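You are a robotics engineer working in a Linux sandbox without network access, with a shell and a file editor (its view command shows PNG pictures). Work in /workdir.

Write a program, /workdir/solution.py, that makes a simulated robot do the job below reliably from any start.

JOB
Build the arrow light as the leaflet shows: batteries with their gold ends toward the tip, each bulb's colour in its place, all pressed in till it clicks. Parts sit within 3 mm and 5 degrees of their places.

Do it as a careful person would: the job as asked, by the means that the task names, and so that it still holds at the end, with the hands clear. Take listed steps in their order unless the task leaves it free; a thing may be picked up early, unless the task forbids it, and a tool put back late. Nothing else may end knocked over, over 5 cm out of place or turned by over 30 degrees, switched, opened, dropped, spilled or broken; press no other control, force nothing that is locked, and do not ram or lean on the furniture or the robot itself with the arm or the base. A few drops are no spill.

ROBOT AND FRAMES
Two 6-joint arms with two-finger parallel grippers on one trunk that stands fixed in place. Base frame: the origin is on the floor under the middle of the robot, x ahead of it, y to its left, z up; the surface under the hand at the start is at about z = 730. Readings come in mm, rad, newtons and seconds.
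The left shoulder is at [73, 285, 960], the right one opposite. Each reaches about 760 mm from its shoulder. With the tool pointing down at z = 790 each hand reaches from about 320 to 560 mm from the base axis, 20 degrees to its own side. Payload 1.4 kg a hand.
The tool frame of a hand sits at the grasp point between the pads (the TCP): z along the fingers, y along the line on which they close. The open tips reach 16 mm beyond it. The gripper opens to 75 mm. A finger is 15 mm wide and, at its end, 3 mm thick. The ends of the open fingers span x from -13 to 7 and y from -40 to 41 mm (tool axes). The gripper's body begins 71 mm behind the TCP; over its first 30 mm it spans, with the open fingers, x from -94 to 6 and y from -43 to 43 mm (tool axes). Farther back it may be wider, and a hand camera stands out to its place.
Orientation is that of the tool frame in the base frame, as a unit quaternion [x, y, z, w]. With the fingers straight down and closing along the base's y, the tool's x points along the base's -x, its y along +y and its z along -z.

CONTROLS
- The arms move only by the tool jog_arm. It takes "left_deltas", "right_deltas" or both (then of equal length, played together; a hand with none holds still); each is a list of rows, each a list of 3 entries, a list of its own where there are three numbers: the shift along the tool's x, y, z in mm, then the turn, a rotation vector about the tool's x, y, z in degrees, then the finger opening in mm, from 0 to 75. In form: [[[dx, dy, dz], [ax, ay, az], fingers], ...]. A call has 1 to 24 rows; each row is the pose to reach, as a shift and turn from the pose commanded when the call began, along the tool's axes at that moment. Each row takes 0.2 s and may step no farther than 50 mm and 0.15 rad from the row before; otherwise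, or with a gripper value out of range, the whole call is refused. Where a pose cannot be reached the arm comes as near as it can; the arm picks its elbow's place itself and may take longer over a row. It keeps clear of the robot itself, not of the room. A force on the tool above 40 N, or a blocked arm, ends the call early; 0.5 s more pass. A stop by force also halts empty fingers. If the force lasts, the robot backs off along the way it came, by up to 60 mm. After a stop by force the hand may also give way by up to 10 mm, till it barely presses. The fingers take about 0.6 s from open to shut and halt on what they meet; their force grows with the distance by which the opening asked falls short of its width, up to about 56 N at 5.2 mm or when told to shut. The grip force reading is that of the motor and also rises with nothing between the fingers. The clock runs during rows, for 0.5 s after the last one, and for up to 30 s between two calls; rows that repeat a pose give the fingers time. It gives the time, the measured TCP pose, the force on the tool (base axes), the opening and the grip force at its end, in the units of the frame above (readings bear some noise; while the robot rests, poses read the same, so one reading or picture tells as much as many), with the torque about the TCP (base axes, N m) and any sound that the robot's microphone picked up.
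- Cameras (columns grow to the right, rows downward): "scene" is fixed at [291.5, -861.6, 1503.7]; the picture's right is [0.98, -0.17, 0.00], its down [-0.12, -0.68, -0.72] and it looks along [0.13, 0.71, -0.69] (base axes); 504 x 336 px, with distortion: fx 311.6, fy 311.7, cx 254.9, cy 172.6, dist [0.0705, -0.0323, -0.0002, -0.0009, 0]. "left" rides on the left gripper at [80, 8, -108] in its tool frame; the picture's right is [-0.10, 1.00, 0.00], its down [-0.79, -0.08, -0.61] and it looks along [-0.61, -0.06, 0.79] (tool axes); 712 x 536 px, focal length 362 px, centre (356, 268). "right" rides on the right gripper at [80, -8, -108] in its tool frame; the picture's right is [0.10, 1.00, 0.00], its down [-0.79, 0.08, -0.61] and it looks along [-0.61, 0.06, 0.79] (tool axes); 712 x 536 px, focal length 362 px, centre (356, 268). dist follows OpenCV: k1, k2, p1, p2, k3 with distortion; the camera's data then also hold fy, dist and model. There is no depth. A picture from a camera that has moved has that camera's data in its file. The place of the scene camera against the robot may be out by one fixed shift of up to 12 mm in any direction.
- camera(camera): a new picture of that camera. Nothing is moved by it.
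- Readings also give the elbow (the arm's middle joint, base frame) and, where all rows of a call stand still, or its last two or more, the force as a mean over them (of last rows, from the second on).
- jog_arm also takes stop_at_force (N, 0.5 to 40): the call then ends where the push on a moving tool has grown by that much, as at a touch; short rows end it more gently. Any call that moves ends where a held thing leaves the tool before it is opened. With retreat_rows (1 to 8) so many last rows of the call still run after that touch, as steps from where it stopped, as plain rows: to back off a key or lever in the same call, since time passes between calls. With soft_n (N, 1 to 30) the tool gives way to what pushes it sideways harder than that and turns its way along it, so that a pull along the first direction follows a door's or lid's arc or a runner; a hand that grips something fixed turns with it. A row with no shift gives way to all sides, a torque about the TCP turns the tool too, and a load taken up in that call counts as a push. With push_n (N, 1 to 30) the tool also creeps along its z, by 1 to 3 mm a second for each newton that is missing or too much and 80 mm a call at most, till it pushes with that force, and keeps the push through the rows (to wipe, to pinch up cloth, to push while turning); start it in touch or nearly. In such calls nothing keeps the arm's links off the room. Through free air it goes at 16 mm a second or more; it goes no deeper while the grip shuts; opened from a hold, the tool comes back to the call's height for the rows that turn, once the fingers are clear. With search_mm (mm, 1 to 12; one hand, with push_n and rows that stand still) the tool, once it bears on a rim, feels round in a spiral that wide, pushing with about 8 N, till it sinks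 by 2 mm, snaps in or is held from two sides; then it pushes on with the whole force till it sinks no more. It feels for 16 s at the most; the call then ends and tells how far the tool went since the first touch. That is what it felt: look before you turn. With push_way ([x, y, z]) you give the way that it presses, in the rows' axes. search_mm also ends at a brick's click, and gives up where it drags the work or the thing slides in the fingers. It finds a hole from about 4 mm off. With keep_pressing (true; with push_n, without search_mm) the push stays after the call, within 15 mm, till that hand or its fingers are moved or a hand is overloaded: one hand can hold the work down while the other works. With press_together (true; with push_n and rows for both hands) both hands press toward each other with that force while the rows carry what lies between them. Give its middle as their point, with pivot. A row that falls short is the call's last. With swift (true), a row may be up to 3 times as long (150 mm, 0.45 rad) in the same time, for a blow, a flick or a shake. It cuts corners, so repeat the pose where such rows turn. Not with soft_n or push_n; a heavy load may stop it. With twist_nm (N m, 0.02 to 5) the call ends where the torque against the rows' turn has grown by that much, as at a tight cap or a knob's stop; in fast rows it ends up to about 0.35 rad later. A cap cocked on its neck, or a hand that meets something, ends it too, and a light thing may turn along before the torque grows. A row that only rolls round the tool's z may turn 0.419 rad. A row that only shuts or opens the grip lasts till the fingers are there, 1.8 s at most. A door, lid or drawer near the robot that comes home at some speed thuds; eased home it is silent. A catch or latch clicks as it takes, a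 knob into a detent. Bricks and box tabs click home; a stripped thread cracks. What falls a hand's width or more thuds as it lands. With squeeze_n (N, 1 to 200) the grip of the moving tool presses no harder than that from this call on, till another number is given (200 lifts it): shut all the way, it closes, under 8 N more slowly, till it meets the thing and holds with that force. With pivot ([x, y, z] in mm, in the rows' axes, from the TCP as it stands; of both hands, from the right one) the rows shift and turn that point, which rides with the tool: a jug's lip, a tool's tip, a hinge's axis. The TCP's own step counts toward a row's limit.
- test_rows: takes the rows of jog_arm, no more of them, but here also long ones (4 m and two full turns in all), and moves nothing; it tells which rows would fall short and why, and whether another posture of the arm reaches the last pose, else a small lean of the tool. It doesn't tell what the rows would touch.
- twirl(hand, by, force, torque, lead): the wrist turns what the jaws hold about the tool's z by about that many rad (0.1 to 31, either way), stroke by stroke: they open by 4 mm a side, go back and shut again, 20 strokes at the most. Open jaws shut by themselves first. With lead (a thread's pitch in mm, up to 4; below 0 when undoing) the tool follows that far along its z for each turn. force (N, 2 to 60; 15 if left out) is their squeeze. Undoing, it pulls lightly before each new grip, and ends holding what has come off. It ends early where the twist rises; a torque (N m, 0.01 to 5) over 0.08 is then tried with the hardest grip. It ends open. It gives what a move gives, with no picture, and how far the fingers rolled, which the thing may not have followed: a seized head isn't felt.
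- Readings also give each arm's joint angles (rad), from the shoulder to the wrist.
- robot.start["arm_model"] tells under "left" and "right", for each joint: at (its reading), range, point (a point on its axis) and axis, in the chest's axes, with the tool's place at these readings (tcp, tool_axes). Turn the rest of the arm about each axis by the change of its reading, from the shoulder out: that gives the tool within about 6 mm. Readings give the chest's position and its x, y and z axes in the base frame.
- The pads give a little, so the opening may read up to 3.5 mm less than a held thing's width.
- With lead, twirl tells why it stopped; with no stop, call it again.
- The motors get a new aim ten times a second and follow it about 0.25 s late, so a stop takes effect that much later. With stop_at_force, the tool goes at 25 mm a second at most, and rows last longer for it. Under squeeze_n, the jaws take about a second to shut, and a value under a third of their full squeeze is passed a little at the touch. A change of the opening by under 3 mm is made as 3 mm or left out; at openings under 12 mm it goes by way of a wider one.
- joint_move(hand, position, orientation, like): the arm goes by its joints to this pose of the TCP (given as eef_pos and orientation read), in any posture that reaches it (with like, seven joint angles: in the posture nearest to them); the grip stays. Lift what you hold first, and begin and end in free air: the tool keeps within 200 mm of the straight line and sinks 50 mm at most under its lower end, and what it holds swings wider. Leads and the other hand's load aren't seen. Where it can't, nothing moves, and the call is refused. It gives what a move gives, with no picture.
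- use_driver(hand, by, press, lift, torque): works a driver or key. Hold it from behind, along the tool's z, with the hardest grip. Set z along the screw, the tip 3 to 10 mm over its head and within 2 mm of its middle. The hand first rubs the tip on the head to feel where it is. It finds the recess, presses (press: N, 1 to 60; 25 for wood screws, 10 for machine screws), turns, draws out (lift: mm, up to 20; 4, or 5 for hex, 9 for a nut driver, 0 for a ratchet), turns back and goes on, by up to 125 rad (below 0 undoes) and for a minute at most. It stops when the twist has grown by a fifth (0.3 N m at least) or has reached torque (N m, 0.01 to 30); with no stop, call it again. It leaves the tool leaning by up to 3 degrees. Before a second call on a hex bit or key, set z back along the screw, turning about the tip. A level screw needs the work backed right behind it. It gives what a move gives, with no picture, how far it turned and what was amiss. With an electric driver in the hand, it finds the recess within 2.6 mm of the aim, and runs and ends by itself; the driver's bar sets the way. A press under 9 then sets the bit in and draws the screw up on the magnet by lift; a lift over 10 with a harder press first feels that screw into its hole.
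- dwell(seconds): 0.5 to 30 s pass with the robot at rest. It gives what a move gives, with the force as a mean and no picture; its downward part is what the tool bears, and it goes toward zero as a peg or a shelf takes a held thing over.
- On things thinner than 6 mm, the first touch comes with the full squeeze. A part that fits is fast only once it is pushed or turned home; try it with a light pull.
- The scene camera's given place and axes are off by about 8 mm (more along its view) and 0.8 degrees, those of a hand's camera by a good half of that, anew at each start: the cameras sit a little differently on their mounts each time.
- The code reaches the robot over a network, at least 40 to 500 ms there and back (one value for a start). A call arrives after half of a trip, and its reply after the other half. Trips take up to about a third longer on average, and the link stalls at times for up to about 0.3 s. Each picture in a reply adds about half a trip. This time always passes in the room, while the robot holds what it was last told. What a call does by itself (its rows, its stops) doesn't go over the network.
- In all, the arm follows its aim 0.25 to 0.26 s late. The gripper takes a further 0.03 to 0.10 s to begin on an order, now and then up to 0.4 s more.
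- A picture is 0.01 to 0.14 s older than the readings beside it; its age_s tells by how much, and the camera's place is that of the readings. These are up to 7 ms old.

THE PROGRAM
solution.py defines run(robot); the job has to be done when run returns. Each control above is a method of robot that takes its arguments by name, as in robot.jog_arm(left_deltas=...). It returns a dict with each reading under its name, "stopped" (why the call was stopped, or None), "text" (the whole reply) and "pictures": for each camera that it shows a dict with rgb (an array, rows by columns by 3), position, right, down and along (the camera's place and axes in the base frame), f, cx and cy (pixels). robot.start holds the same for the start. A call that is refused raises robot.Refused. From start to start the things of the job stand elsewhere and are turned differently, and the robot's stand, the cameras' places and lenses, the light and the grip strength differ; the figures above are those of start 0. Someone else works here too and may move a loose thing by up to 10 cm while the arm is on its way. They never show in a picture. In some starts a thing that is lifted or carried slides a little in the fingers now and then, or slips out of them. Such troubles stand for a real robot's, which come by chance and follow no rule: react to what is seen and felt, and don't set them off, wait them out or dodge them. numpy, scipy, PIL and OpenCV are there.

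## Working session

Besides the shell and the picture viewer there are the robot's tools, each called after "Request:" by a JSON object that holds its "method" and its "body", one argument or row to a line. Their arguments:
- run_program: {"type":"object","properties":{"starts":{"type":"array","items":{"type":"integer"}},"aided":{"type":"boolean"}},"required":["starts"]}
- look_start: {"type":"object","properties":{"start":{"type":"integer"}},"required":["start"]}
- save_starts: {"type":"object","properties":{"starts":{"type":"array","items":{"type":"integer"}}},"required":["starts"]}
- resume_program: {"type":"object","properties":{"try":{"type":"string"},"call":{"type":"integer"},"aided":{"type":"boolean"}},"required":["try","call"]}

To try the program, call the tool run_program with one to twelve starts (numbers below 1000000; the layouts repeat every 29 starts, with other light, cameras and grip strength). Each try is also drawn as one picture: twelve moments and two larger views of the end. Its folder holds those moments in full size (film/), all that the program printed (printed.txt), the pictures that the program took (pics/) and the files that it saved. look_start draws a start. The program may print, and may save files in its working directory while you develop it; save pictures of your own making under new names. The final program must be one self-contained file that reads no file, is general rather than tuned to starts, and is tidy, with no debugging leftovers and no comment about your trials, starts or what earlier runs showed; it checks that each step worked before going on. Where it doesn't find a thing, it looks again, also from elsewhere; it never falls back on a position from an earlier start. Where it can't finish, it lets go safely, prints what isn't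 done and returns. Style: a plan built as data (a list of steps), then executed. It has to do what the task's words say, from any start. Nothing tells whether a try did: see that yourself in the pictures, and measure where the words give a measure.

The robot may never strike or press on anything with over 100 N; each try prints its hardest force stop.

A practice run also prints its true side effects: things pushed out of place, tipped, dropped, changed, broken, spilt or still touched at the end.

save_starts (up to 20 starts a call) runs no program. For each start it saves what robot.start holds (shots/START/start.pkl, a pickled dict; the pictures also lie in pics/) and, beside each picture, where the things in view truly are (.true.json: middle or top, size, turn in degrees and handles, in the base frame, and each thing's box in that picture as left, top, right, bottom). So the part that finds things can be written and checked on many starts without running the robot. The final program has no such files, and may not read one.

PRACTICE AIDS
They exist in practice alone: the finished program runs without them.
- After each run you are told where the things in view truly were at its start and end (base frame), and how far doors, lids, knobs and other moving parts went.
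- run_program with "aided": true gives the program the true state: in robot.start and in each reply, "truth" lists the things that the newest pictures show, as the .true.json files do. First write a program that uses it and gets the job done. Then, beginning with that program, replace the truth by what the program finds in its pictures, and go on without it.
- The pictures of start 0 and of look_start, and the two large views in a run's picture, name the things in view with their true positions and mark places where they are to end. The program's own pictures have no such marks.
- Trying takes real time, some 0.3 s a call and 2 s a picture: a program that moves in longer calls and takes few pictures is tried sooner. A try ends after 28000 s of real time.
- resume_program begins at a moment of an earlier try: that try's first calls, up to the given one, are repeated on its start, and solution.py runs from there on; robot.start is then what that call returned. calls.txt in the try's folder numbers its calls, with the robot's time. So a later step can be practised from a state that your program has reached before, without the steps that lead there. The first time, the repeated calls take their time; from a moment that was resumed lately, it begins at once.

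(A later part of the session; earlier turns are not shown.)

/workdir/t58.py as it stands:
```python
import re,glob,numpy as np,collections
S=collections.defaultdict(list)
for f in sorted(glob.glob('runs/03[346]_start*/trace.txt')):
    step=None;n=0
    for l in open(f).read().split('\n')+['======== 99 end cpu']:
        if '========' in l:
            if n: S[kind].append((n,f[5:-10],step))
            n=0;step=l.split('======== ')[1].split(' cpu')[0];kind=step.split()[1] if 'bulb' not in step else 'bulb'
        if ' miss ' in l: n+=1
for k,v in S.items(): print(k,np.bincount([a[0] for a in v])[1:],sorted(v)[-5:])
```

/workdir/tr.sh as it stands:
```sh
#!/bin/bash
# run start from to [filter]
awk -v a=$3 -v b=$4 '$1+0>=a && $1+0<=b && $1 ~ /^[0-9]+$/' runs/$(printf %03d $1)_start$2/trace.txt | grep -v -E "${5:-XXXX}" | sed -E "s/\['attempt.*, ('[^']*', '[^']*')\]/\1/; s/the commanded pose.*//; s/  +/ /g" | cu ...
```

Request:
{"method": "run_program", "body": {
  "starts": [55,58,59,60,61,62,63,64,65,66,67,68],
  "aided": true
}}

```text
start 55: the program ran to its end; ended at 1466 s after 770 calls; force stops 0; side effects: none; picture: runs/038_start55/film.png
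truly, at the start (base frame, mm): arrow light case middle [511.0, 41.0, 754.0], turned -89.0 degrees; teal arrow face middle [498.0, 355.0, 760.0], turned -93.0 degrees; white party plaque middle [601.0, -392.0, 746.0], turned 60.0 degrees; black switch knob middle [418.0, 487.0, 749.0], turned -93.0 degrees; blue and gold battery middle [469.0, -485.0, 737.0], turned 146.0 degrees; blue and gold battery middle [571.0, -155.0, 746.0], turned -177.0 degrees; red push-in bulb middle [365.0, -408.0, 741.0], turned 138.0 degrees; yellow push-in bulb middle [449.0, -121.0, 741.0], turned 28.0 degrees; blue push-in bulb middle [482.0, -378.0, 762.0], turned -90.0 degrees; red push-in bulb middle [482.0, -268.0, 762.0], turned -90.0 degrees; yellow push-in bulb middle [353.0, -244.0, 741.0], turned 132.0 degrees; blue push-in bulb middle [605.0, -223.0, 750.0], turned -66.0 degrees; red push-in bulb middle [595.0, -280.0, 750.0], turned -64.0 degrees; yellow push-in bulb middle [382.0, -324.0, 743.0], turned -129.0 degrees; blue push-in bulb middle [501.0, -167.0, 750.0], turned -167.0 degrees; arrow face board middle [499.0, 357.0, 740.0], turned -93.0 degrees
truly, at the end (base frame, mm): arrow light case middle [366.0, 18.0, 754.0], turned -36.0 degrees; teal arrow face middle [366.0, 18.0, 773.0], turned -36.0 degrees; white party plaque middle [314.0, 56.0, 775.0], turned -36.0 degrees; black switch knob middle [408.0, -12.0, 778.0], turned -101.0 degrees; yellow push-in bulb middle [451.0, -43.0, 781.0], turned -141.0 degrees; red push-in bulb middle [376.0, -53.0, 781.0], turned 108.0 degrees; blue push-in bulb middle [335.0, 0.0, 781.0], turned -124.0 degrees; red push-in bulb middle [253.0, 58.0, 781.0], turned -109.0 degrees; yellow push-in bulb middle [294.0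, 29.0, 781.0], turned 179.0 degrees; blue push-in bulb middle [292.0, 112.0, 781.0], turned -152.0 degrees; yellow birthday t-shirt middle [300.0, 619.0, 758.0], its own corners (two of the hem, then the upper outer ends) [[237.0, 637.0, 732.0], [266.0, 550.0, 732.0], [296.0, 523.0, 731.0], [256.0, 701.0, 731.0]], the middle of its top edge [400.0, 598.0, 732.0], 20% lying open; arrow face board middle [498.0, 358.0, 740.0], turned -93.0 degrees; bulb board middle [510.0, -295.0, 741.0], turned -90.0 degrees
case: stopped in row 12 (left hand): the held thing left the tool; the commanded pose is now the measured one
clicked 13 clock 1465.5 cpu 107

start 58: the program ran to its end; ended at 1832 s after 995 calls; force stops 0; side effects: none; picture: runs/038_start58/film.png
truly, at the start (base frame, mm): arrow light case middle [418.0, -65.0, 754.0], turned -168.0 degrees; teal arrow face middle [526.0, 248.0, 760.0], turned -87.0 degrees; white party plaque middle [588.0, -533.0, 746.0], turned 26.0 degrees; black switch knob middle [432.0, 371.0, 749.0], turned -87.0 degrees; blue and gold battery middle [611.0, -339.0, 746.0], turned -54.0 degrees; blue and gold battery middle [383.0, -378.0, 742.0], turned -156.0 degrees; red push-in bulb middle [502.0, -550.0, 743.0], turned -61.0 degrees; yellow push-in bulb middle [435.0, -253.0, 752.0], turned -40.0 degrees; blue push-in bulb middle [371.0, -494.0, 741.0], turned 141.0 degrees; red push-in bulb middle [344.0, -481.0, 741.0], turned 77.0 degrees; yellow push-in bulb middle [379.0, -301.0, 741.0], turned -150.0 degrees; blue push-in bulb middle [604.0, -397.0, 750.0], turned -24.0 degrees; red push-in bulb middle [580.0, -155.0, 741.0], turned 61.0 degrees; yellow push-in bulb middle [503.0, -250.0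, 750.0], turned 63.0 degrees; blue push-in bulb middle [513.0, -441.0, 750.0], turned 43.0 degrees; bulb board middle [510.0, -395.0, 741.0], turned -90.0 degrees
truly, at the end (base frame, mm): arrow light case middle [418.0, -65.0, 754.0], turned -168.0 degrees; teal arrow face middle [418.0, -66.0, 773.0], turned -168.0 degrees; white party plaque middle [481.0, -52.0, 775.0], turned -168.0 degrees; black switch knob middle [366.0, -77.0, 778.0], turned -175.0 degrees; yellow push-in bulb middle [473.0, -19.0, 781.0], turned 95.0 degrees; blue push-in bulb middle [537.0, -73.0, 781.0], turned -119.0 degrees; red push-in bulb middle [439.0, -95.0, 781.0], turned 130.0 degrees; yellow push-in bulb middle [315.0, -88.0, 781.0], turned -95.0 degrees; red push-in bulb middle [522.0, -9.0, 781.0], turned 127.0 degrees; yellow push-in bulb middle [488.0, -84.0, 781.0], turned -90.0 degrees; yellow birthday t-shirt middle [300.0, 519.0, 758.0], its own corners (two of the hem, then the upper outer ends) [[237.0, 537.0, 732.0], [266.0, 450.0, 732.0], [296.0, 423.0, 731.0], [256.0, 601.0, 731.0]], the middle of its top edge [400.0, 498.0, 732.0], 20% lying open; bulb board middle [510.0, -395.0, 741.0], turned -90.0 degrees; arrow face board middle [526.0, 250.0, 740.0], turned -87.0 degrees
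battery in the middle: the battery cannot go in as it is held
red bulb at the tail: the red bulb at the tail is not in its place
red bulb at the tail: stopped in row 21 (right hand): the held thing left the tool; the commanded pose is now the measured one
clicked 13 clock 1831.5 cpu 169

start 59: the program ran to its end; ended at 1691 s after 802 calls; force stops 0; side effects: none; picture: runs/038_start59/film.png
truly, at the start (base frame, mm): arrow light case middle [501.0, -14.0, 754.0], turned -90.0 degrees; teal arrow face middle [517.0, 299.0, 760.0], turned -94.0 degrees; white party plaque middle [464.0, -501.0, 746.0], turned -86.0 degrees; black switch knob middle [438.0, 431.0, 749.0], turned -94.0 degrees; blue and gold battery middle [473.0, -218.0, 746.0], turned -56.0 degrees; blue and gold battery middle [538.0, -392.0, 746.0], turned -161.0 degrees; red push-in bulb middle [620.0, -474.0, 750.0], turned -77.0 degrees; yellow push-in bulb middle [343.0, -487.0, 741.0], turned -25.0 degrees; blue push-in bulb middle [637.0, -412.0, 741.0], turned -49.0 degrees; red push-in bulb middle [480.0, -334.0, 762.0], turned -88.0 degrees; yellow push-in bulb middle [393.0, -426.0, 743.0], turned -148.0 degrees; blue push-in bulb middle [597.0, -322.0, 750.0], turned 112.0 degrees; red push-in bulb middle [478.0, -279.0, 762.0], turned -88.0 degrees; yellow push-in bulb middle [526.0, -443.0, 750.0], turned -85.0 degrees; blue push-in bulb middle [596.0, -254.0, 750.0], turned -99.0 degrees; bulb board middle [509.0, -360.0, 741.0], turned -88.0 degrees
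truly, at the end (base frame, mm): arrow light case middle [368.0, -7.0, 754.0], turned -48.0 degrees; teal arrow face middle [368.0, -6.0, 773.0], turned -49.0 degrees; white party plaque middle [326.0, 42.0, 775.0], turned -49.0 degrees; black switch knob middle [403.0, -46.0, 778.0], turned 136.0 degrees; red push-in bulb middle [362.0, -78.0, 781.0], turned -95.0 degrees; yellow push-in bulb middle [438.0, -86.0, 781.0], turned 86.0 degrees; blue push-in bulb middle [334.0, -18.0, 781.0], turned -81.0 degrees; red push-in bulb middle [267.0, 57.0, 781.0], turned 74.0 degrees; yellow push-in bulb middle [350.0, 64.0, 781.0], turned -143.0 degrees; blue push-in bulb middle [317.0, 101.0, 781.0], turned -100.0 degrees; red push-in bulb middle [383.0, 26.0, 781.0], turned -140.0 degrees; yellow push-in bulb middle [300.0, 20.0, 781.0], turned -164.0 degrees; blue push-in bulb middle [440.0, -9.0, 781.0], turned 144.0 degrees; yellow birthday t-shirt middle [300.0, 569.0, 758.0], its own corners (two of the hem, then the upper outer ends) [[237.0, 587.0, 732.0], [266.0, 500.0, 732.0], [296.0, 473.0, 731.0], [256.0, 651.0, 731.0]], the middle of its top edge [400.0, 548.0, 732.0], 20% lying open; bulb board middle [509.0, -360.0, 741.0], turned -88.0 degrees; arrow face board middle [517.0, 301.0, 740.0], turned -94.0 degrees
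battery at the tail: the battery cannot go in as it is held
battery at the tail: the battery at the tail does not click
clicked 13 clock 1691.0 cpu 115

start 60: the program ran to its end; ended at 1465 s after 895 calls; force stops 0; side effects: none; picture: runs/038_start60/film.png
truly, at the start (base frame, mm): arrow light case middle [477.0, 39.0, 754.0], turned -86.0 degrees; teal arrow face middle [495.0, 372.0, 760.0], turned -83.0 degrees; white party plaque middle [540.0, -380.0, 746.0], turned -90.0 degrees; black switch knob middle [392.0, 488.0, 749.0], turned -83.0 degrees; blue and gold battery middle [569.0, -220.0, 746.0], turned 84.0 degrees; blue and gold battery middle [550.0, -157.0, 746.0], turned 3.0 degrees; red push-in bulb middle [496.0, -540.0, 741.0], turned -158.0 degrees; yellow push-in bulb middle [475.0, -140.0, 743.0], turned 59.0 degrees; blue push-in bulb middle [391.0, -143.0, 741.0], turned -18.0 degrees; red push-in bulb middle [638.0, -222.0, 744.0], turned -60.0 degrees; yellow push-in bulb middle [603.0, -324.0, 750.0], turned 130.0 degrees; blue push-in bulb middle [384.0, -262.0, 743.0], turned -128.0 degrees; red push-in bulb middle [457.0, -456.0, 741.0], turned -121.0 degrees; yellow push-in bulb middle [631.0, -112.0, 741.0], turned -73.0 degrees; blue push-in bulb middle [430.0, -350.0, 762.0], turned -90.0 degrees; bulb board middle [510.0, -295.0, 741.0], turned -90.0 degrees
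truly, at the end (base frame, mm): arrow light case middle [368.0, 2.0, 754.0], turned -35.0 degrees; teal arrow face middle [368.0, 1.0, 773.0], turned -35.0 degrees; white party plaque middle [316.0, 39.0, 775.0], turned -35.0 degrees; black switch knob middle [411.0, -29.0, 778.0], turned -135.0 degrees; red push-in bulb middle [375.0, 37.0, 781.0], turned 50.0 degrees; yellow push-in bulb middle [334.0, 66.0, 781.0], turned -89.0 degrees; blue push-in bulb middle [438.0, 16.0, 781.0], turned 118.0 degrees; red push-in bulb middle [255.0, 41.0, 781.0], turned 14.0 degrees; yellow push-in bulb middle [454.0, -59.0, 781.0], turned -143.0 degrees; red push-in bulb middle [378.0, -69.0, 781.0], turned -152.0 degrees; yellow push-in bulb middle [296.0, 12.0, 781.0], turned 110.0 degrees; blue push-in bulb middle [337.0, -17.0, 781.0], turned -90.0 degrees; yellow birthday t-shirt middle [300.0, 619.0, 758.0], its own corners (two of the hem, then the upper outer ends) [[237.0, 637.0, 732.0], [266.0, 550.0, 732.0], [296.0, 523.0, 731.0], [256.0, 701.0, 731.0]], the middle of its top edge [400.0, 598.0, 732.0], 20% lying open; arrow face board middle [495.0, 375.0, 740.0], turned -83.0 degrees; bulb board middle [510.0, -295.0, 741.0], turned -90.0 degrees
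battery at the tail: the battery is not where it was
clicked 13 clock 1464.6 cpu 117

start 61: the program ran to its end; ended at 1575 s after 877 calls; force stops 0; side effects: none; picture: runs/038_start61/film.png
truly, at the start (base frame, mm): arrow light case middle [509.0, 31.0, 754.0], turned -22.0 degrees; teal arrow face middle [538.0, 354.0, 760.0], turned -95.0 degrees; white party plaque middle [661.0, -368.0, 746.0], turned -179.0 degrees; black switch knob middle [462.0, 489.0, 749.0], turned -95.0 degrees; blue and gold battery middle [527.0, -165.0, 746.0], turned -3.0 degrees; blue and gold battery middle [629.0, -217.0, 746.0], turned 42.0 degrees; red push-in bulb middle [662.0, -420.0, 750.0], turned -81.0 degrees; yellow push-in bulb middle [387.0, -276.0, 741.0], turned 34.0 degrees; blue push-in bulb middle [532.0, -378.0, 762.0], turned -90.0 degrees; red push-in bulb middle [632.0, -310.0, 750.0], turned 116.0 degrees; yellow push-in bulb middle [653.0, -163.0, 750.0], turned -165.0 degrees; blue push-in bulb middle [428.0, -431.0, 741.0], turned -149.0 degrees; red push-in bulb middle [425.0, -165.0, 741.0], turned 114.0 degrees; yellow push-in bulb middle [550.0, -523.0, 741.0], turned 153.0 degrees; blue push-in bulb middle [412.0, -359.0, 741.0], turned 173.0 degrees
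truly, at the end (base frame, mm): arrow light case middle [366.0, 5.0, 754.0], turned -37.0 degrees; teal arrow face middle [366.0, 5.0, 773.0], turned -37.0 degrees; white party plaque middle [315.0, 44.0, 775.0], turned -37.0 degrees; black switch knob middle [408.0, -26.0, 778.0], turned -173.0 degrees; red push-in bulb middle [254.0, 47.0, 781.0], turned -104.0 degrees; yellow push-in bulb middle [334.0, 70.0, 781.0], turned -32.0 degrees; blue push-in bulb middle [437.0, 17.0, 781.0], turned -115.0 degrees; red push-in bulb middle [375.0, -66.0, 781.0], turned -31.0 degrees; yellow push-in bulb middle [295.0, 17.0, 781.0], turned -158.0 degrees; blue push-in bulb middle [335.0, -13.0, 781.0], turned -85.0 degrees; red push-in bulb middle [374.0, 40.0, 781.0], turned -158.0 degrees; yellow push-in bulb middle [451.0, -58.0, 781.0], turned -139.0 degrees; yellow birthday t-shirt middle [350.0, 619.0, 758.0], its own corners (two of the hem, then the upper outer ends) [[287.0, 637.0, 732.0], [316.0, 550.0, 732.0], [346.0, 523.0, 731.0], [306.0, 701.0, 731.0]], the middle of its top edge [450.0, 598.0, 732.0], 20% lying open; arrow face board middle [538.0, 356.0, 740.0], turned -95.0 degrees; bulb board middle [560.0, -295.0, 741.0], turned -90.0 degrees
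blue bulb at the tail: the blue does not line up
clicked 13 clock 1575.1 cpu 111

start 62: the program ran to its end; ended at 1593 s after 934 calls; force stops 0; side effects: none; picture: runs/038_start62/film.png
truly, at the start (base frame, mm): arrow light case middle [476.0, -109.0, 754.0], turned 0.0 degrees; teal arrow face middle [462.0, 246.0, 760.0], turned -95.0 degrees; white party plaque middle [540.0, -480.0, 746.0], turned -90.0 degrees; black switch knob middle [386.0, 381.0, 749.0], turned -95.0 degrees; blue and gold battery middle [479.0, -346.0, 746.0], turned 11.0 degrees; blue and gold battery middle [633.0, -425.0, 737.0], turned -98.0 degrees; red push-in bulb middle [347.0, -499.0, 741.0], turned -130.0 degrees; yellow push-in bulb middle [430.0, -285.0, 762.0], turned -90.0 degrees; blue push-in bulb middle [468.0, -588.0, 741.0], turned -127.0 degrees; red push-in bulb middle [485.0, -271.0, 750.0], turned -31.0 degrees; yellow push-in bulb middle [430.0, -395.0, 762.0], turned -90.0 degrees; blue push-in bulb middle [574.0, -311.0, 750.0], turned 176.0 degrees; red push-in bulb middle [595.0, -488.0, 750.0], turned 153.0 degrees; yellow push-in bulb middle [578.0, -372.0, 752.0], turned 180.0 degrees; blue push-in bulb middle [581.0, -430.0, 750.0], turned 141.0 degrees; arrow face board middle [463.0, 249.0, 740.0], turned -95.0 degrees
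truly, at the end (base frame, mm): arrow light case middle [356.0, -67.0, 754.0], turned 48.0 degrees; teal arrow face middle [356.0, -66.0, 773.0], turned 48.0 degrees; white party plaque middle [313.0, -114.0, 775.0], turned 48.0 degrees; black switch knob middle [391.0, -28.0, 778.0], turned -110.0 degrees; red push-in bulb middle [428.0, -65.0, 781.0], turned 7.0 degrees; yellow push-in bulb middle [338.0, -137.0, 781.0], turned -44.0 degrees; blue push-in bulb middle [371.0, -100.0, 781.0], turned 77.0 degrees; red push-in bulb middle [304.0, -174.0, 781.0], turned -86.0 degrees; yellow push-in bulb middle [427.0, 11.0, 781.0], turned 163.0 degrees; yellow birthday t-shirt middle [300.0, 519.0, 758.0], its own corners (two of the hem, then the upper outer ends) [[237.0, 537.0, 732.0], [266.0, 450.0, 732.0], [296.0, 423.0, 731.0], [256.0, 601.0, 731.0]], the middle of its top edge [400.0, 498.0, 732.0], 20% lying open; bulb board middle [510.0, -395.0, 741.0], turned -90.0 degrees; arrow face board middle [463.0, 249.0, 740.0], turned -95.0 degrees
battery at the tail: the battery cannot go in as it is held
clicked 13 clock 1593.1 cpu 125

start 63: the program ran to its end; ended at 1938 s after 1058 calls; force stops 0; side effects: none; picture: runs/038_start63/film.png
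truly, at the start (base frame, mm): arrow light case middle [445.0, 3.0, 754.0], turned 171.0 degrees; teal arrow face middle [526.0, 302.0, 760.0], turned -95.0 degrees; white party plaque middle [494.0, -450.0, 746.0], turned 28.0 degrees; black switch knob middle [449.0, 436.0, 749.0], turned -95.0 degrees; blue and gold battery middle [570.0, -186.0, 737.0], turned 168.0 degrees; blue and gold battery middle [540.0, -320.0, 750.0], turned -90.0 degrees; red push-in bulb middle [605.0, -291.0, 750.0], turned -102.0 degrees; yellow push-in bulb middle [375.0, -246.0, 743.0], turned 151.0 degrees; blue push-in bulb middle [363.0, -472.0, 741.0], turned 180.0 degrees; red push-in bulb middle [609.0, -453.0, 750.0], turned 146.0 degrees; yellow push-in bulb middle [389.0, -349.0, 743.0], turned -110.0 degrees; blue push-in bulb middle [474.0, -207.0, 750.0], turned 127.0 degrees; red push-in bulb middle [482.0, -263.0, 762.0], turned -90.0 degrees; yellow push-in bulb middle [657.0, -228.0, 741.0], turned 20.0 degrees; blue push-in bulb middle [579.0, -351.0, 750.0], turned 132.0 degrees; arrow face board middle [526.0, 304.0, 740.0], turned -95.0 degrees
truly, at the end (base frame, mm): arrow light case middle [349.0, -60.0, 754.0], turned 48.0 degrees; teal arrow face middle [350.0, -61.0, 773.0], turned 48.0 degrees; white party plaque middle [306.0, -108.0, 775.0], turned 48.0 degrees; black switch knob middle [385.0, -22.0, 778.0], turned -105.0 degrees; red push-in bulb middle [297.0, -167.0, 781.0], turned -102.0 degrees; yellow push-in bulb middle [282.0, -86.0, 781.0], turned -100.0 degrees; blue push-in bulb middle [364.0, -93.0, 781.0], turned -74.0 degrees; red push-in bulb middle [421.0, -59.0, 781.0], turned 179.0 degrees; yellow push-in bulb middle [330.0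, -130.0, 781.0], turned -110.0 degrees; blue push-in bulb middle [248.0, -123.0, 781.0], turned -104.0 degrees; red push-in bulb middle [315.0, -49.0, 781.0], turned -50.0 degrees; yellow push-in bulb middle [420.0, 18.0, 781.0], turned -23.0 degrees; blue push-in bulb middle [344.0, 11.0, 781.0], turned -81.0 degrees; yellow birthday t-shirt middle [300.0, 569.0, 758.0], its own corners (two of the hem, then the upper outer ends) [[237.0, 587.0, 732.0], [266.0, 500.0, 732.0], [296.0, 473.0, 731.0], [256.0, 651.0, 731.0]], the middle of its top edge [400.0, 548.0, 732.0], 20% lying open; bulb board middle [510.0, -345.0, 741.0], turned -90.0 degrees; arrow face board middle [526.0, 304.0, 740.0], turned -95.0 degrees
battery at the tail: the battery is not in the fingers
battery in the middle: the battery in the middle does not click
face: stopped in row 6 (left hand): the held thing left the tool; the commanded pose is now the measured one
red bulb at the tail: the red cannot go in as it is held
clicked 13 clock 1937.7 cpu 168

start 64: the program ran to its end; ended at 1573 s after 883 calls; force stops 0; side effects: none; picture: runs/038_start64/film.png
truly, at the start (base frame, mm): arrow light case middle [462.0, -81.0, 754.0], turned -10.0 degrees; teal arrow face middle [486.0, 252.0, 760.0], turned -99.0 degrees; white party plaque middle [540.0, -480.0, 746.0], turned -90.0 degrees; black switch knob middle [420.0, 392.0, 749.0], turned -99.0 degrees; blue and gold battery middle [617.0, -356.0, 746.0], turned -170.0 degrees; blue and gold battery middle [560.0, -271.0, 746.0], turned 135.0 degrees; red push-in bulb middle [608.0, -289.0, 750.0], turned -168.0 degrees; yellow push-in bulb middle [471.0, -539.0, 750.0], turned -139.0 degrees; blue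 push-in bulb middle [415.0, -581.0, 741.0], turned -74.0 degrees; red push-in bulb middle [420.0, -212.0, 743.0], turned 35.0 degrees; yellow push-in bulb middle [599.0, -417.0, 750.0], turned -2.0 degrees; blue push-in bulb middle [334.0, -384.0, 741.0], turned 21.0 degrees; red push-in bulb middle [710.0, -457.0, 741.0], turned 72.0 degrees; yellow push-in bulb middle [359.0, -454.0, 741.0], turned 178.0 degrees; blue push-in bulb middle [581.0, -483.0, 750.0], turned 110.0 degrees; arrow face board middle [487.0, 255.0, 740.0], turned -99.0 degrees
truly, at the end (base frame, mm): arrow light case middle [368.0, -5.0, 754.0], turned -36.0 degrees; teal arrow face middle [368.0, -6.0, 773.0], turned -36.0 degrees; white party plaque middle [316.0, 32.0, 775.0], turned -37.0 degrees; black switch knob middle [411.0, -36.0, 778.0], turned 130.0 degrees; red push-in bulb middle [256.0, 35.0, 781.0], turned -138.0 degrees; yellow push-in bulb middle [297.0, 6.0, 781.0], turned -161.0 degrees; blue push-in bulb middle [439.0, 8.0, 781.0], turned -22.0 degrees; red push-in bulb middle [376.0, 30.0, 781.0], turned 3.0 degrees; yellow push-in bulb middle [336.0, 59.0, 781.0], turned 177.0 degrees; blue push-in bulb middle [337.0, -24.0, 781.0], turned -34.0 degrees; red push-in bulb middle [378.0, -77.0, 781.0], turned -68.0 degrees; yellow push-in bulb middle [454.0, -67.0, 781.0], turned 15.0 degrees; blue push-in bulb middle [295.0, 88.0, 781.0], turned -143.0 degrees; yellow birthday t-shirt middle [300.0, 519.0, 758.0], its own corners (two of the hem, then the upper outer ends) [[237.0, 537.0, 732.0], [266.0, 450.0, 732.0], [296.0, 423.0, 731.0], [256.0, 601.0, 731.0]], the middle of its top edge [400.0, 498.0, 732.0], 20% lying open; bulb board middle [512.0, -394.0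, 741.0], turned -93.0 degrees; arrow face board middle [487.0, 255.0, 740.0], turned -99.0 degrees
blue bulb on the wing: the blue cannot go in as it is held
clicked 13 clock 1572.8 cpu 118

start 65: the program ran to its end; ended at 1660 s after 865 calls; force stops 0; side effects: none; picture: runs/038_start65/film.png
truly, at the start (base frame, mm): arrow light case middle [500.0, 180.0, 754.0], turned -90.0 degrees; teal arrow face middle [490.0, 493.0, 760.0], turned -86.0 degrees; white party plaque middle [543.0, -231.0, 746.0], turned -89.0 degrees; black switch knob middle [393.0, 614.0, 749.0], turned -86.0 degrees; blue and gold battery middle [665.0, -86.0, 737.0], turned 43.0 degrees; blue and gold battery middle [571.0, 20.0, 737.0], turned 177.0 degrees; red push-in bulb middle [424.0, -334.0, 741.0], turned -81.0 degrees; yellow push-in bulb middle [472.0, 35.0, 741.0], turned 71.0 degrees; blue push-in bulb middle [485.0, -229.0, 762.0], turned -89.0 degrees; red push-in bulb middle [484.0, -119.0, 762.0], turned -89.0 degrees; yellow push-in bulb middle [593.0, -113.0, 750.0], turned -155.0 degrees; blue push-in bulb middle [398.0, -111.0, 750.0], turned 120.0 degrees; red push-in bulb middle [591.0, -209.0, 750.0], turned -61.0 degrees; yellow push-in bulb middle [387.0, -40.0, 743.0], turned -129.0 degrees; blue push-in bulb middle [585.0, -271.0, 750.0], turned 151.0 degrees; arrow face board middle [489.0, 495.0, 740.0], turned -86.0 degrees
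truly, at the end (base frame, mm): arrow light case middle [341.0, 59.0, 754.0], turned 60.0 degrees; teal arrow face middle [340.0, 59.0, 773.0], turned 60.0 degrees; white party plaque middle [308.0, 2.0, 775.0], turned 61.0 degrees; black switch knob middle [367.0, 105.0, 778.0], turned -87.0 degrees; red push-in bulb middle [305.0, 63.0, 781.0], turned 35.0 degrees; yellow push-in bulb middle [338.0, -13.0, 781.0], turned 69.0 degrees; blue push-in bulb middle [256.0, -24.0, 781.0], turned -18.0 degrees; red push-in bulb middle [411.0, 76.0, 781.0], turned -127.0 degrees; yellow push-in bulb middle [393.0, 151.0, 781.0], turned -132.0 degrees; blue push-in bulb middle [320.0, 128.0, 781.0], turned -163.0 degrees; red push-in bulb middle [313.0, -57.0, 781.0], turned -98.0 degrees; yellow push-in bulb middle [280.0, 19.0, 781.0], turned -148.0 degrees; blue push-in bulb middle [362.0, 30.0, 781.0], turned -65.0 degrees; arrow face board middle [489.0, 495.0, 740.0], turned -86.0 degrees
battery in the middle: the battery is not where it was
clicked 13 clock 1660.3 cpu 118

start 66: the program ran to its end; ended at 1600 s after 828 calls; force stops 0; side effects: none; picture: runs/038_start66/film.png
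truly, at the start (base frame, mm): arrow light case middle [413.0, -64.0, 754.0], turned 161.0 degrees; teal arrow face middle [496.0, 261.0, 760.0], turned -89.0 degrees; white party plaque middle [540.0, -480.0, 746.0], turned -90.0 degrees; black switch knob middle [406.0, 388.0, 749.0], turned -89.0 degrees; blue and gold battery middle [511.0, -340.0, 746.0], turned 17.0 degrees; blue and gold battery middle [359.0, -485.0, 737.0], turned -139.0 degrees; red push-in bulb middle [603.0, -392.0, 750.0], turned 150.0 degrees; yellow push-in bulb middle [598.0, -504.0, 750.0], turned -175.0 degrees; blue push-in bulb middle [496.0, -261.0, 750.0], turned -12.0 degrees; red push-in bulb middle [592.0, -337.0, 750.0], turned -51.0 degrees; yellow push-in bulb middle [474.0, -547.0, 744.0], turned -148.0 degrees; blue push-in bulb middle [416.0, -234.0, 743.0], turned 61.0 degrees; red push-in bulb middle [657.0, -280.0, 741.0], turned -7.0 degrees; yellow push-in bulb middle [386.0, -323.0, 741.0], turned 60.0 degrees; blue push-in bulb middle [348.0, -383.0, 741.0], turned -87.0 degrees; arrow face board middle [496.0, 264.0, 740.0], turned -89.0 degrees
truly, at the end (base frame, mm): arrow light case middle [417.0, -65.0, 754.0], turned 120.0 degrees; teal arrow face middle [417.0, -64.0, 773.0], turned 120.0 degrees; black switch knob middle [391.0, -19.0, 778.0], turned -123.0 degrees; red push-in bulb middle [396.0, -94.0, 781.0], turned 169.0 degrees; blue push-in bulb middle [446.0, -181.0, 781.0], turned -143.0 degrees; red push-in bulb middle [503.0, -148.0, 781.0], turned -178.0 degrees; yellow push-in bulb middle [365.0, 26.0, 781.0], turned -79.0 degrees; blue push-in bulb middle [453.0, -61.0, 781.0], turned -124.0 degrees; red push-in bulb middle [438.0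, 4.0, 781.0], turned -4.0 degrees; yellow push-in bulb middle [421.0, -137.0, 781.0], turned -145.0 degrees; blue push-in bulb middle [348.0, -48.0, 781.0], turned -24.0 degrees; yellow birthday t-shirt middle [300.0, 519.0, 758.0], its own corners (two of the hem, then the upper outer ends) [[237.0, 537.0, 732.0], [266.0, 450.0, 732.0], [296.0, 423.0, 731.0], [256.0, 601.0, 731.0]], the middle of its top edge [400.0, 498.0, 732.0], 20% lying open; bulb board middle [510.0, -393.0, 741.0], turned -94.0 degrees; arrow face board middle [496.0, 264.0, 740.0], turned -89.0 degrees
clicked 13 clock 1600.0 cpu 108

start 67: the program ran to its end; ended at 1736 s after 902 calls; force stops 1, the hardest at 40 N; side effects: none; picture: runs/038_start67/film.png
truly, at the start (base frame, mm): arrow light case middle [474.0, -51.0, 754.0], turned -1.0 degrees; teal arrow face middle [484.0, 296.0, 760.0], turned -100.0 degrees; white party plaque middle [540.0, -430.0, 746.0], turned -90.0 degrees; black switch knob middle [420.0, 437.0, 749.0], turned -100.0 degrees; blue and gold battery middle [507.0, -195.0, 745.0], turned -91.0 degrees; blue and gold battery middle [596.0, -437.0, 746.0], turned 150.0 degrees; red push-in bulb middle [430.0, -455.0, 762.0], turned -90.0 degrees; yellow push-in bulb middle [534.0, -163.0, 743.0], turned 54.0 degrees; blue push-in bulb middle [364.0, -194.0, 741.0], turned -169.0 degrees; red push-in bulb middle [635.0, -374.0, 741.0], turned -59.0 degrees; yellow push-in bulb middle [576.0, -519.0, 741.0], turned -150.0 degrees; blue push-in bulb middle [585.0, -252.0, 750.0], turned 42.0 degrees; red push-in bulb middle [397.0, -378.0, 750.0], turned 108.0 degrees; yellow push-in bulb middle [589.0, -301.0, 750.0], turned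 145.0 degrees; blue push-in bulb middle [490.0, -501.0, 743.0], turned -37.0 degrees; arrow face board middle [485.0, 299.0, 740.0], turned -100.0 degrees
truly, at the end (base frame, mm): arrow light case middle [364.0, -9.0, 754.0], turned -39.0 degrees; teal arrow face middle [364.0, -9.0, 773.0], turned -39.0 degrees; white party plaque middle [314.0, 32.0, 775.0], turned -39.0 degrees; black switch knob middle [405.0, -42.0, 778.0], turned -172.0 degrees; red push-in bulb middle [370.0, -81.0, 781.0], turned 78.0 degrees; yellow push-in bulb middle [293.0, 6.0, 781.0], turned 50.0 degrees; blue push-in bulb middle [435.0, 0.0, 781.0], turned -71.0 degrees; red push-in bulb middle [254.0, 38.0, 781.0], turned -89.0 degrees; yellow push-in bulb middle [335.0, 57.0, 781.0], turned -83.0 degrees; blue push-in bulb middle [332.0, -25.0, 781.0], turned -114.0 degrees; red push-in bulb middle [374.0, 26.0, 781.0], turned 123.0 degrees; yellow push-in bulb middle [446.0, -76.0, 781.0], turned -160.0 degrees; blue push-in bulb middle [296.0, 89.0, 781.0], turned -156.0 degrees; yellow birthday t-shirt middle [300.0, 569.0, 758.0], its own corners (two of the hem, then the upper outer ends) [[237.0, 587.0, 732.0], [266.0, 500.0, 732.0], [296.0, 473.0, 731.0], [256.0, 651.0, 731.0]], the middle of its top edge [400.0, 548.0, 732.0], 20% lying open; bulb board middle [510.0, -345.0, 741.0], turned -90.0 degrees; arrow face board middle [484.0, 298.0, 740.0], turned -100.0 degrees
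battery in the middle: the battery cannot go in as it is held
yellow bulb right of the plaque: the yellow is not in the fingers
clicked 13 clock 1735.4 cpu 118

start 68: the program ran to its end; ended at 150 s after 73 calls; force stops 0; side effects: none; picture: runs/038_start68/film.png
truly, at the start (base frame, mm): arrow light case middle [556.0, -63.0, 754.0], turned -91.0 degrees; teal arrow face middle [533.0, 246.0, 760.0], turned -90.0 degrees; white party plaque middle [652.0, -395.0, 746.0], turned -109.0 degrees; black switch knob middle [523.0, 419.0, 740.0], turned 88.0 degrees; blue and gold battery middle [563.0, -404.0, 746.0], turned -179.0 degrees; blue and gold battery middle [433.0, -493.0, 737.0], turned 72.0 degrees; red push-in bulb middle [565.0, -472.0, 750.0], turned -127.0 degrees; yellow push-in bulb middle [553.0, -526.0, 750.0], turned 176.0 degrees; blue push-in bulb middle [639.0, -501.0, 750.0], turned -110.0 degrees; red push-in bulb middle [532.0, -368.0, 762.0], turned -90.0 degrees; yellow push-in bulb middle [419.0, -248.0, 741.0], turned 179.0 degrees; blue push-in bulb middle [480.0, -340.0, 762.0], turned -90.0 degrees; red push-in bulb middle [515.0, -272.0, 750.0], turned 19.0 degrees; yellow push-in bulb middle [633.0, -577.0, 741.0], turned -62.0 degrees; blue push-in bulb middle [648.0, -250.0, 750.0], turned -10.0 degrees; arrow face board middle [533.0, 249.0, 740.0], turned -90.0 degrees
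truly, at the end (base frame, mm): arrow light case middle [631.0, -61.0, 754.0], turned -89.0 degrees; teal arrow face middle [533.0, 246.0, 760.0], turned -90.0 degrees; white party plaque middle [652.0, -395.0, 746.0], turned -109.0 degrees; black switch knob middle [523.0, 419.0, 740.0], turned 88.0 degrees; blue and gold battery middle [563.0, -404.0, 746.0], turned -179.0 degrees; blue and gold battery middle [433.0, -493.0, 737.0], turned 72.0 degrees; red push-in bulb middle [565.0, -472.0, 750.0], turned -127.0 degrees; yellow push-in bulb middle [553.0, -526.0, 750.0], turned 176.0 degrees; blue push-in bulb middle [639.0, -501.0, 750.0], turned -110.0 degrees; red push-in bulb middle [532.0, -368.0, 762.0], turned -90.0 degrees; yellow push-in bulb middle [419.0, -248.0, 741.0], turned 179.0 degrees; blue push-in bulb middle [480.0, -340.0, 762.0], turned -90.0 degrees; red push-in bulb middle [515.0, -272.0, 750.0], turned 19.0 degrees; yellow push-in bulb middle [633.0, -577.0, 741.0], turned -62.0 degrees; blue push-in bulb middle [648.0, -250.0, 750.0], turned -10.0 degrees; yellow birthday t-shirt middle [350.0, 519.0, 758.0], its own corners (two of the hem, then the upper outer ends) [[287.0, 537.0, 732.0], [316.0, 450.0, 732.0], [346.0, 423.0, 731.0], [306.0, 601.0, 731.0]], the middle of its top edge [450.0, 498.0, 732.0], 20% lying open
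case: no way to move the case
case: no way to move the case
case: no way to move the case
case: no way to move the case
case: no way to move the case
case: no way to move the case
case: development limit
GAVE UP case
clicked 0 clock 149.5 cpu 49
```

```bash
cd /workdir; ./tr.sh 38 68 0 60 | cut -c1-200 | head -50; python3 t58.py | head -1 >/dev/null; sed -i 's/03\[346\]/038/' t58.py; python3 t58.py
```

```text
 0 0 ======== 0 case cpu 1
 40 75 survey {'face': '(530.7,247.9,-90.2)', 'case': '(554.7,-61.7,-91.1)', 'board': '(560.1,-393.8,-89.7)'}
 40 75 find_case 
 43 101 look r ['case'] (554.5,-61.6,-91.1) err[-1.5 1.4 0. ] dyaw-0.1
 43 101 move_case (554.5,-61.6,-91.1) -> (370.0,20.0,-48.0)
 46 107 look r ['case'] (632.2,-60.2,-88.7) err[1.2 0.8 0. ] dyaw0.3
 46 107 find_case 
 49 113 look r ['case'] (630.8,-58.6,-88.5) err[-0.2 2.4 0. ] dyaw0.5
 49 113 move_case (630.8,-58.6,-88.5) -> (370.0,20.0,-48.0)
 49 113 FAILED no way to move the case 'new:2492', 'move_case:2067'
 49 113 recover held False width 40.9
 49 113 find_case 
 52 117 look r ['case'] (630.8,-58.5,-88.4) err[-0.2 2.5 0. ] dyaw0.6
 52 117 move_case (630.8,-58.5,-88.4) -> (370.0,20.0,-48.0)
 52 117 FAILED no way to move the case 'new:2492', 'move_case:2067'
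 52 117 recover held False width 40.9
 52 117 find_case 
 55 121 look r ['case'] (631.2,-59.4,-88.5) err[0.2 1.6 0. ] dyaw0.5
 55 121 move_case (631.2,-59.4,-88.5) -> (370.0,20.0,-48.0)
 55 121 FAILED no way to move the case 'new:2492', 'move_case:2067'
 55 121 recover held False width 40.9
 55 121 find_case 
 58 125 look r ['case'] (631.2,-59.4,-88.5) err[0.2 1.6 0. ] dyaw0.5
 58 125 move_case (631.2,-59.4,-88.5) -> (370.0,20.0,-48.0)
 58 125 FAILED no way to move the case 'new:2492', 'move_case:2067'
 58 125 recover held False width 40.9
 58 125 find_case 
battery [ 7 10  1  2  0  0  0  1  1] [(3, '038_start62', '2 battery in the middle'), (4, '038_start59', '1 battery at the tail'), (4, '038_start67', '2 battery in the middle'), (8, '038_start66', '1 battery at the tail'), (9, '038_start63', '2 battery in the middle')]
face [3 2 0 2 0 1 1 0 0 0 1 1] [(4, '038_start67', '3 face'), (6, '038_start58', '3 face'), (7, '038_start60', '3 face'), (11, '038_start63', '3 face'), (12, '038_start62', '3 face')]
knob [2 4 2 0 2 0 1] [(3, '038_start55', '4 knob'), (3, '038_start67', '4 knob'), (5, '038_start61', '4 knob'), (5, '038_start66', '4 knob'), (7, '038_start62', '4 knob')]
plaque [2 3 1 3 0 1 1] [(4, '038_start58', '5 plaque'), (4, '038_start61', '5 plaque'), (4, '038_start66', '5 plaque'), (6, '038_start55', '5 plaque'), (7, '038_start67', '5 plaque')]
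bulb [69 17  7  1  0  4  0  0  0  1] [(6, '038_start58', '6 red bulb at the tail'), (6, '038_start63', '14 blue bulb on the wing'), (6, '038_start65', '6 red bulb at the tail'), (6, '038_start65', '9 yellow bulb right of the plaque'), (10, '038_start61', '12 blue bulb at the tail')]
```

View /workdir/runs/038_start68/film.png

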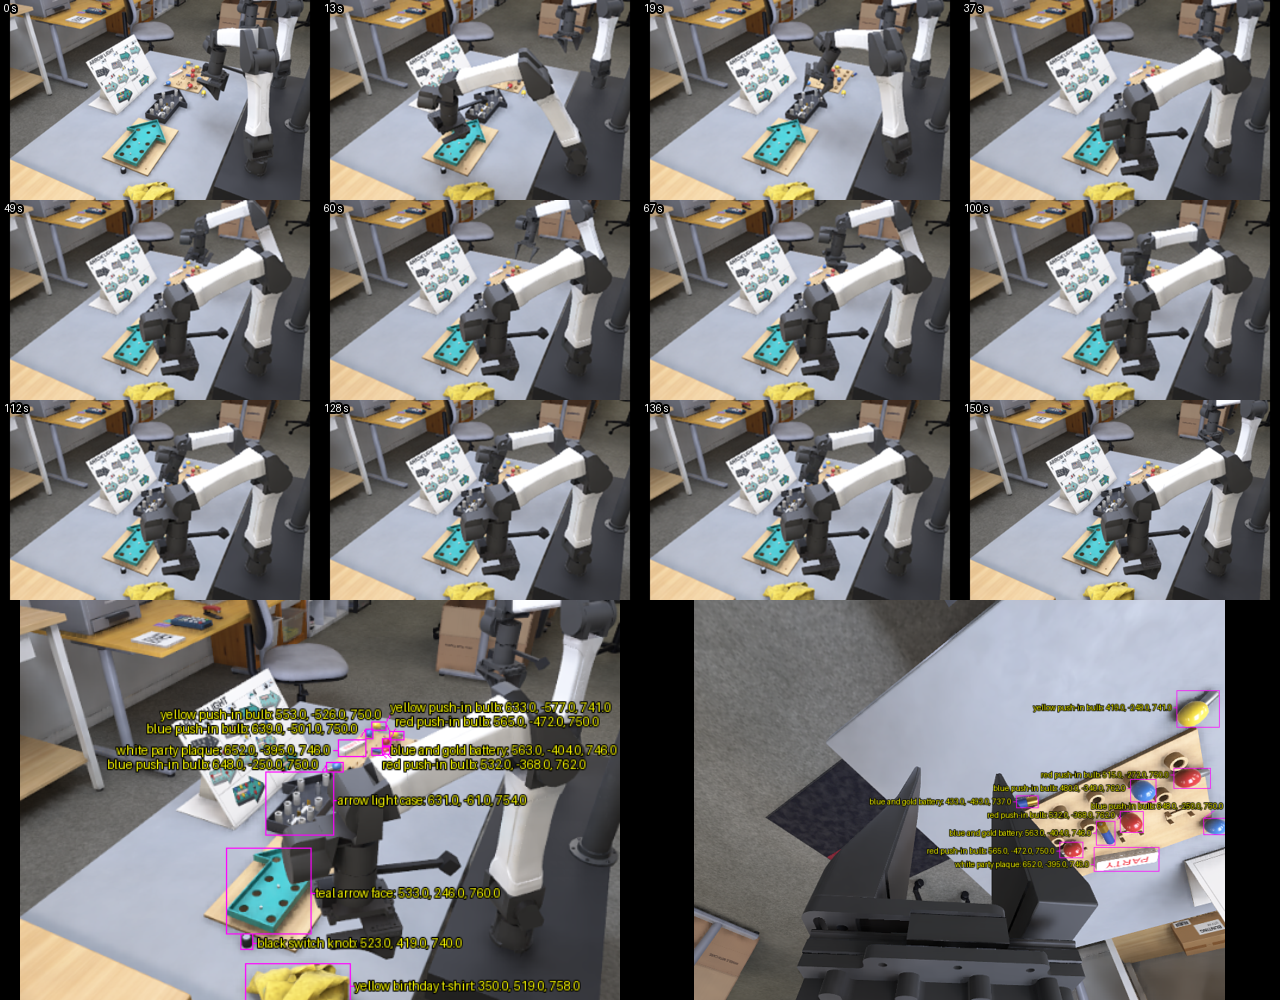

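```bash
cd /workdir; cat src/shapes.py | sed -n 1,122p
```

```text
# ---------------------------------------------------------------- the kit (mm; x toward the arrow's tip)

ARROW = np.array([[-142.5, -55], [27.5, -55], [27.5, -100], [142.5, 0], [27.5, 100], [27.5, 55], [-142.5, 55]])
SOCKETS = [(u, v) for u in (-114.5, -64.5, -14.5) for v in (33, -33)] + [(49.5, 52), (49.5, -52), (105.5, 0)]
CRADLES = [(-93.5, 0), (-35.5, 0)]
SHAFT = (52.5, 0)
PEGS = [(-99.5, 0), (-29.5, 0)]
HOLDERS = [(-110 + 55 * i, -80) for i in range(5)] + [(-82.5 + 55 * i, -28) for i in range(4)]
CASE_RIM, SOCKET_TOP, FACE_PLATE, FACE_RIM, BOARD_TOP, HOLDER_TOP = 34., 42., 4., 18., 9., 23.6


def oblong(at, half_x, half_y):
    return np.array(at) + np.array([[-1, -1], [1, -1], [1, 1], [-1, 1]]) * [half_x, half_y]


def add_sockets(shape):
    for at in SOCKETS:
        shape.circle(at, 6., SOCKET_TOP - .55, -1, GREY)
        shape.circle(at, 9.55, SOCKET_TOP, 1, GREY)
        shape.post(at, 9.5, 0, SOCKET_TOP - .6)


def add_face(shape, z):
    shape.wall(ARROW, 3, z, z + FACE_RIM)
    shape.prism(ARROW[[0, 1, 5, 6]], z, z + FACE_PLATE)
    shape.prism(ARROW[2:5], z, z + FACE_PLATE)
    shape.outline(ARROW, z + FACE_RIM, 1, TEAL)
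    shape.outline(inset(ARROW, 3), z + FACE_RIM, -1, GREY)
    shape.outline(ARROW, z, 1, TEAL)


def case_shape():
    shape = Shape()
    shape.wall(ARROW, 3, 0, CASE_RIM)
    shape.outline(ARROW, CASE_RIM, 0, GREY)
    shape.outline(inset(ARROW, 3), CASE_RIM, -1, GREY)
    shape.outline(ARROW, .8, -1, GREY)
    add_sockets(shape)
    shape.circle(SHAFT, 8, 38.3, 1, GREY)
    shape.post(SHAFT, 8, 0, 38)
    shape.blocks += [ring(3, 48, 8, SHAFT), at_height(ARROW[[0, 1, 5, 6]], 10)]
    for u, _ in CRADLES:  # the bed, the end contacts and the clips
        shape.blocks += [at_height(oblong((u, 0), 18, 4.5), 14)] + [at_height(oblong((u + du, 0), .7, 4.5), 28) for du in (-26.5, 26.5)]
        shape.blocks += [at_height(oblong((u + du, dv), 3, 1.5), 21.4) for du in (-13, 13) for dv in (-9.2, 9.2)]
    return shape


def face_shape():
    shape = Shape()
    add_face(shape, 0)
    for at in SOCKETS:
        shape.circle(at, 10.1, FACE_PLATE, -1, TEAL)
    shape.circle(SHAFT, 8.55, FACE_PLATE, -1, TEAL)
    return shape


def closed_shape():
    shape = Shape()
    add_face(shape, CASE_RIM)
    shape.wall(ARROW, 3, 0, CASE_RIM)
    shape.outline(ARROW, .8, -1, GREY)
    add_sockets(shape)
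    return shape


def board_shape():
    shape = Shape()
    shape.outline(oblong((0, 0), 145, 110), BOARD_TOP, 1, YELLOW, 7.)
    for at in HOLDERS:
        shape.circle(at, 6.3, HOLDER_TOP, -1, GREY)
        shape.circle(at, 10.9, HOLDER_TOP, 0, GREY)
        shape.post(at, 10.9, 0, HOLDER_TOP - .2)
    shape.blocks += [at_height(oblong((0, 0), 145, 110), BOARD_TOP)] + [ring(3.5, 16, 8, (u, 30)) for u in (50, 120)]
    shape.blocks += [at_height(oblong((u, 30), 16, 11), 20) for u in (-100, -25)]
    return shape


GLOBE = [(5.6, -14), (8.1, -12.9), (10.3, -11), (12, -7.4), (12.75, -4), (12.85, 0), (12.65, 4), (11.8, 7.4),
         (10.1, 10.2), (7.9, 12.3), (5, 13.7), (.5, 14.5)]
STEM = [(4.4, -32.5), (5.6, -31.3), (5.6, -14)]
STEM_BLOCKS = [lathe([(5.6, z - 6), (5.6, z)], 12) for z in (-14, -20, -26)]
BATTERY = [(7, -25), (7, 24)]
KNOB = [(10.55, -10), (10.55, 7), (9.7, 9.6)]
LETTERS = [(-34.5, -7.5, -34.5, 7.5, 1.6), (-21.9, -7.5, -18, 3, 1.55), (-10.4, -7.5, -14.2, 3, 1.55), (-5.05, -7.5, -5.05, 7.5, 1.6),
           (5.6, -7.5, 1.9, -1.8, 1.55), (9, 6.55, 21, 6.55, 1.25), (15.1, -7.5, 15.1, 5, 1.6), (29.4, -7.5, 29.4, -1.5, 1.6),
           (27.7, 2, 24.3, 7.3, 1.5), (31.1, 2, 34.5, 7.3, 1.5), (-32.5, 6.55, -27.5, 6.55, 1.25), (-3, 6.55, 2, 6.55, 1.25)]


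def plaque_shape():
    shape = Shape()
    for s in (-1, 1):
        shape.line((-47, 14 * s, 7), (47, 14 * s, 7), (0, 0, 0), ANY, 4.)
        shape.line((52 * s, -9, 7), (52 * s, 9, 7), (0, 0, 0), ANY, 2.)
        for x0, y0, x1, y1, half in LETTERS:
            side = s * np.cross([0, 0, 1], unit([x1 - x0, y1 - y0, 0]))
            shape.line((x0, y0, 7) - half * side, (x1, y1, 7) - half * side, side, RED, 2.)
    shape.blocks = [np.vstack([at_height(oblong((x, 0), 13, 14), z) for z in (-7, 7)]) for x in (-39, -13, 13, 39)]
    return shape


def knob_shape():
    ends = Shape()
    ends.circle((0, 0), 7.3, 10, 1, GREY, 24)
    ends.circle((0, 0), 3.9, -10, -1, GREY, 24)
    ends.post((0, 0), 9.7, -9.9, 9.9)
    return Body([(lathe(KNOB), GREY, -1)], edges=ends)


COLOUR_CHANNEL = {'red': RED, 'yellow': YELLOW, 'blue': BLUE}
SHAPES = {'battery': Body([(lathe([(7, 10), BATTERY[1]]), YELLOW, 1), (lathe([BATTERY[0], (7, 10)]), BLUE, 1)], 10),
          'face': face_shape(), 'plaque': plaque_shape(), 'knob': knob_shape(),
          **{kind: Body([(lathe(GLOBE), channel, 1), (lathe(STEM), ANY, 0)], -14) for kind, channel in COLOUR_CHANNEL.items()}}
GLOBES = {kind: Body([(lathe(GLOBE), channel, 1)]) for kind, channel in COLOUR_CHANNEL.items()}
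FACE_BOARD = [at_height(oblong((0, 0), 155, 115), BOARD_TOP), at_height(oblong((0, 0), 125, 50), 21)]
CASE_FOOT = at_height(np.vstack([a + np.outer(np.linspace(0, 1, 14), b - a) * size + a * (size - 1)
                                 for a, b in zip(ARROW, np.roll(ARROW, -1, 0)) for size in (1, .66, .33)]), 3)
ROUND = ('battery', 'knob', *COLOUR_CHANNEL)
LYING = {'battery': pose(ry(90), (0, 0, 7)), 'plaque': pose(p=(0, 0, 7)), 'knob': pose(p=(0, 0, 10)),
         **{kind: pose(ry(75), (0, 0, 12.9)) for kind in COLOUR_CHANNEL}}
FEET = {'battery': [(0, 0, z) for z in (0, -12, 12, -23, 23)], 'knob': [(0, 0, 0)],
        'plaque': [(0, 0, 0)] + [(x, y, 0) for x in (-48, -24, 0, 24, 48) for y in (-11, 11)],
        **{kind: [(0, 0, z) for z in (0, -18, -24, -30)] for kind in COLOUR_CHANNEL}}
```

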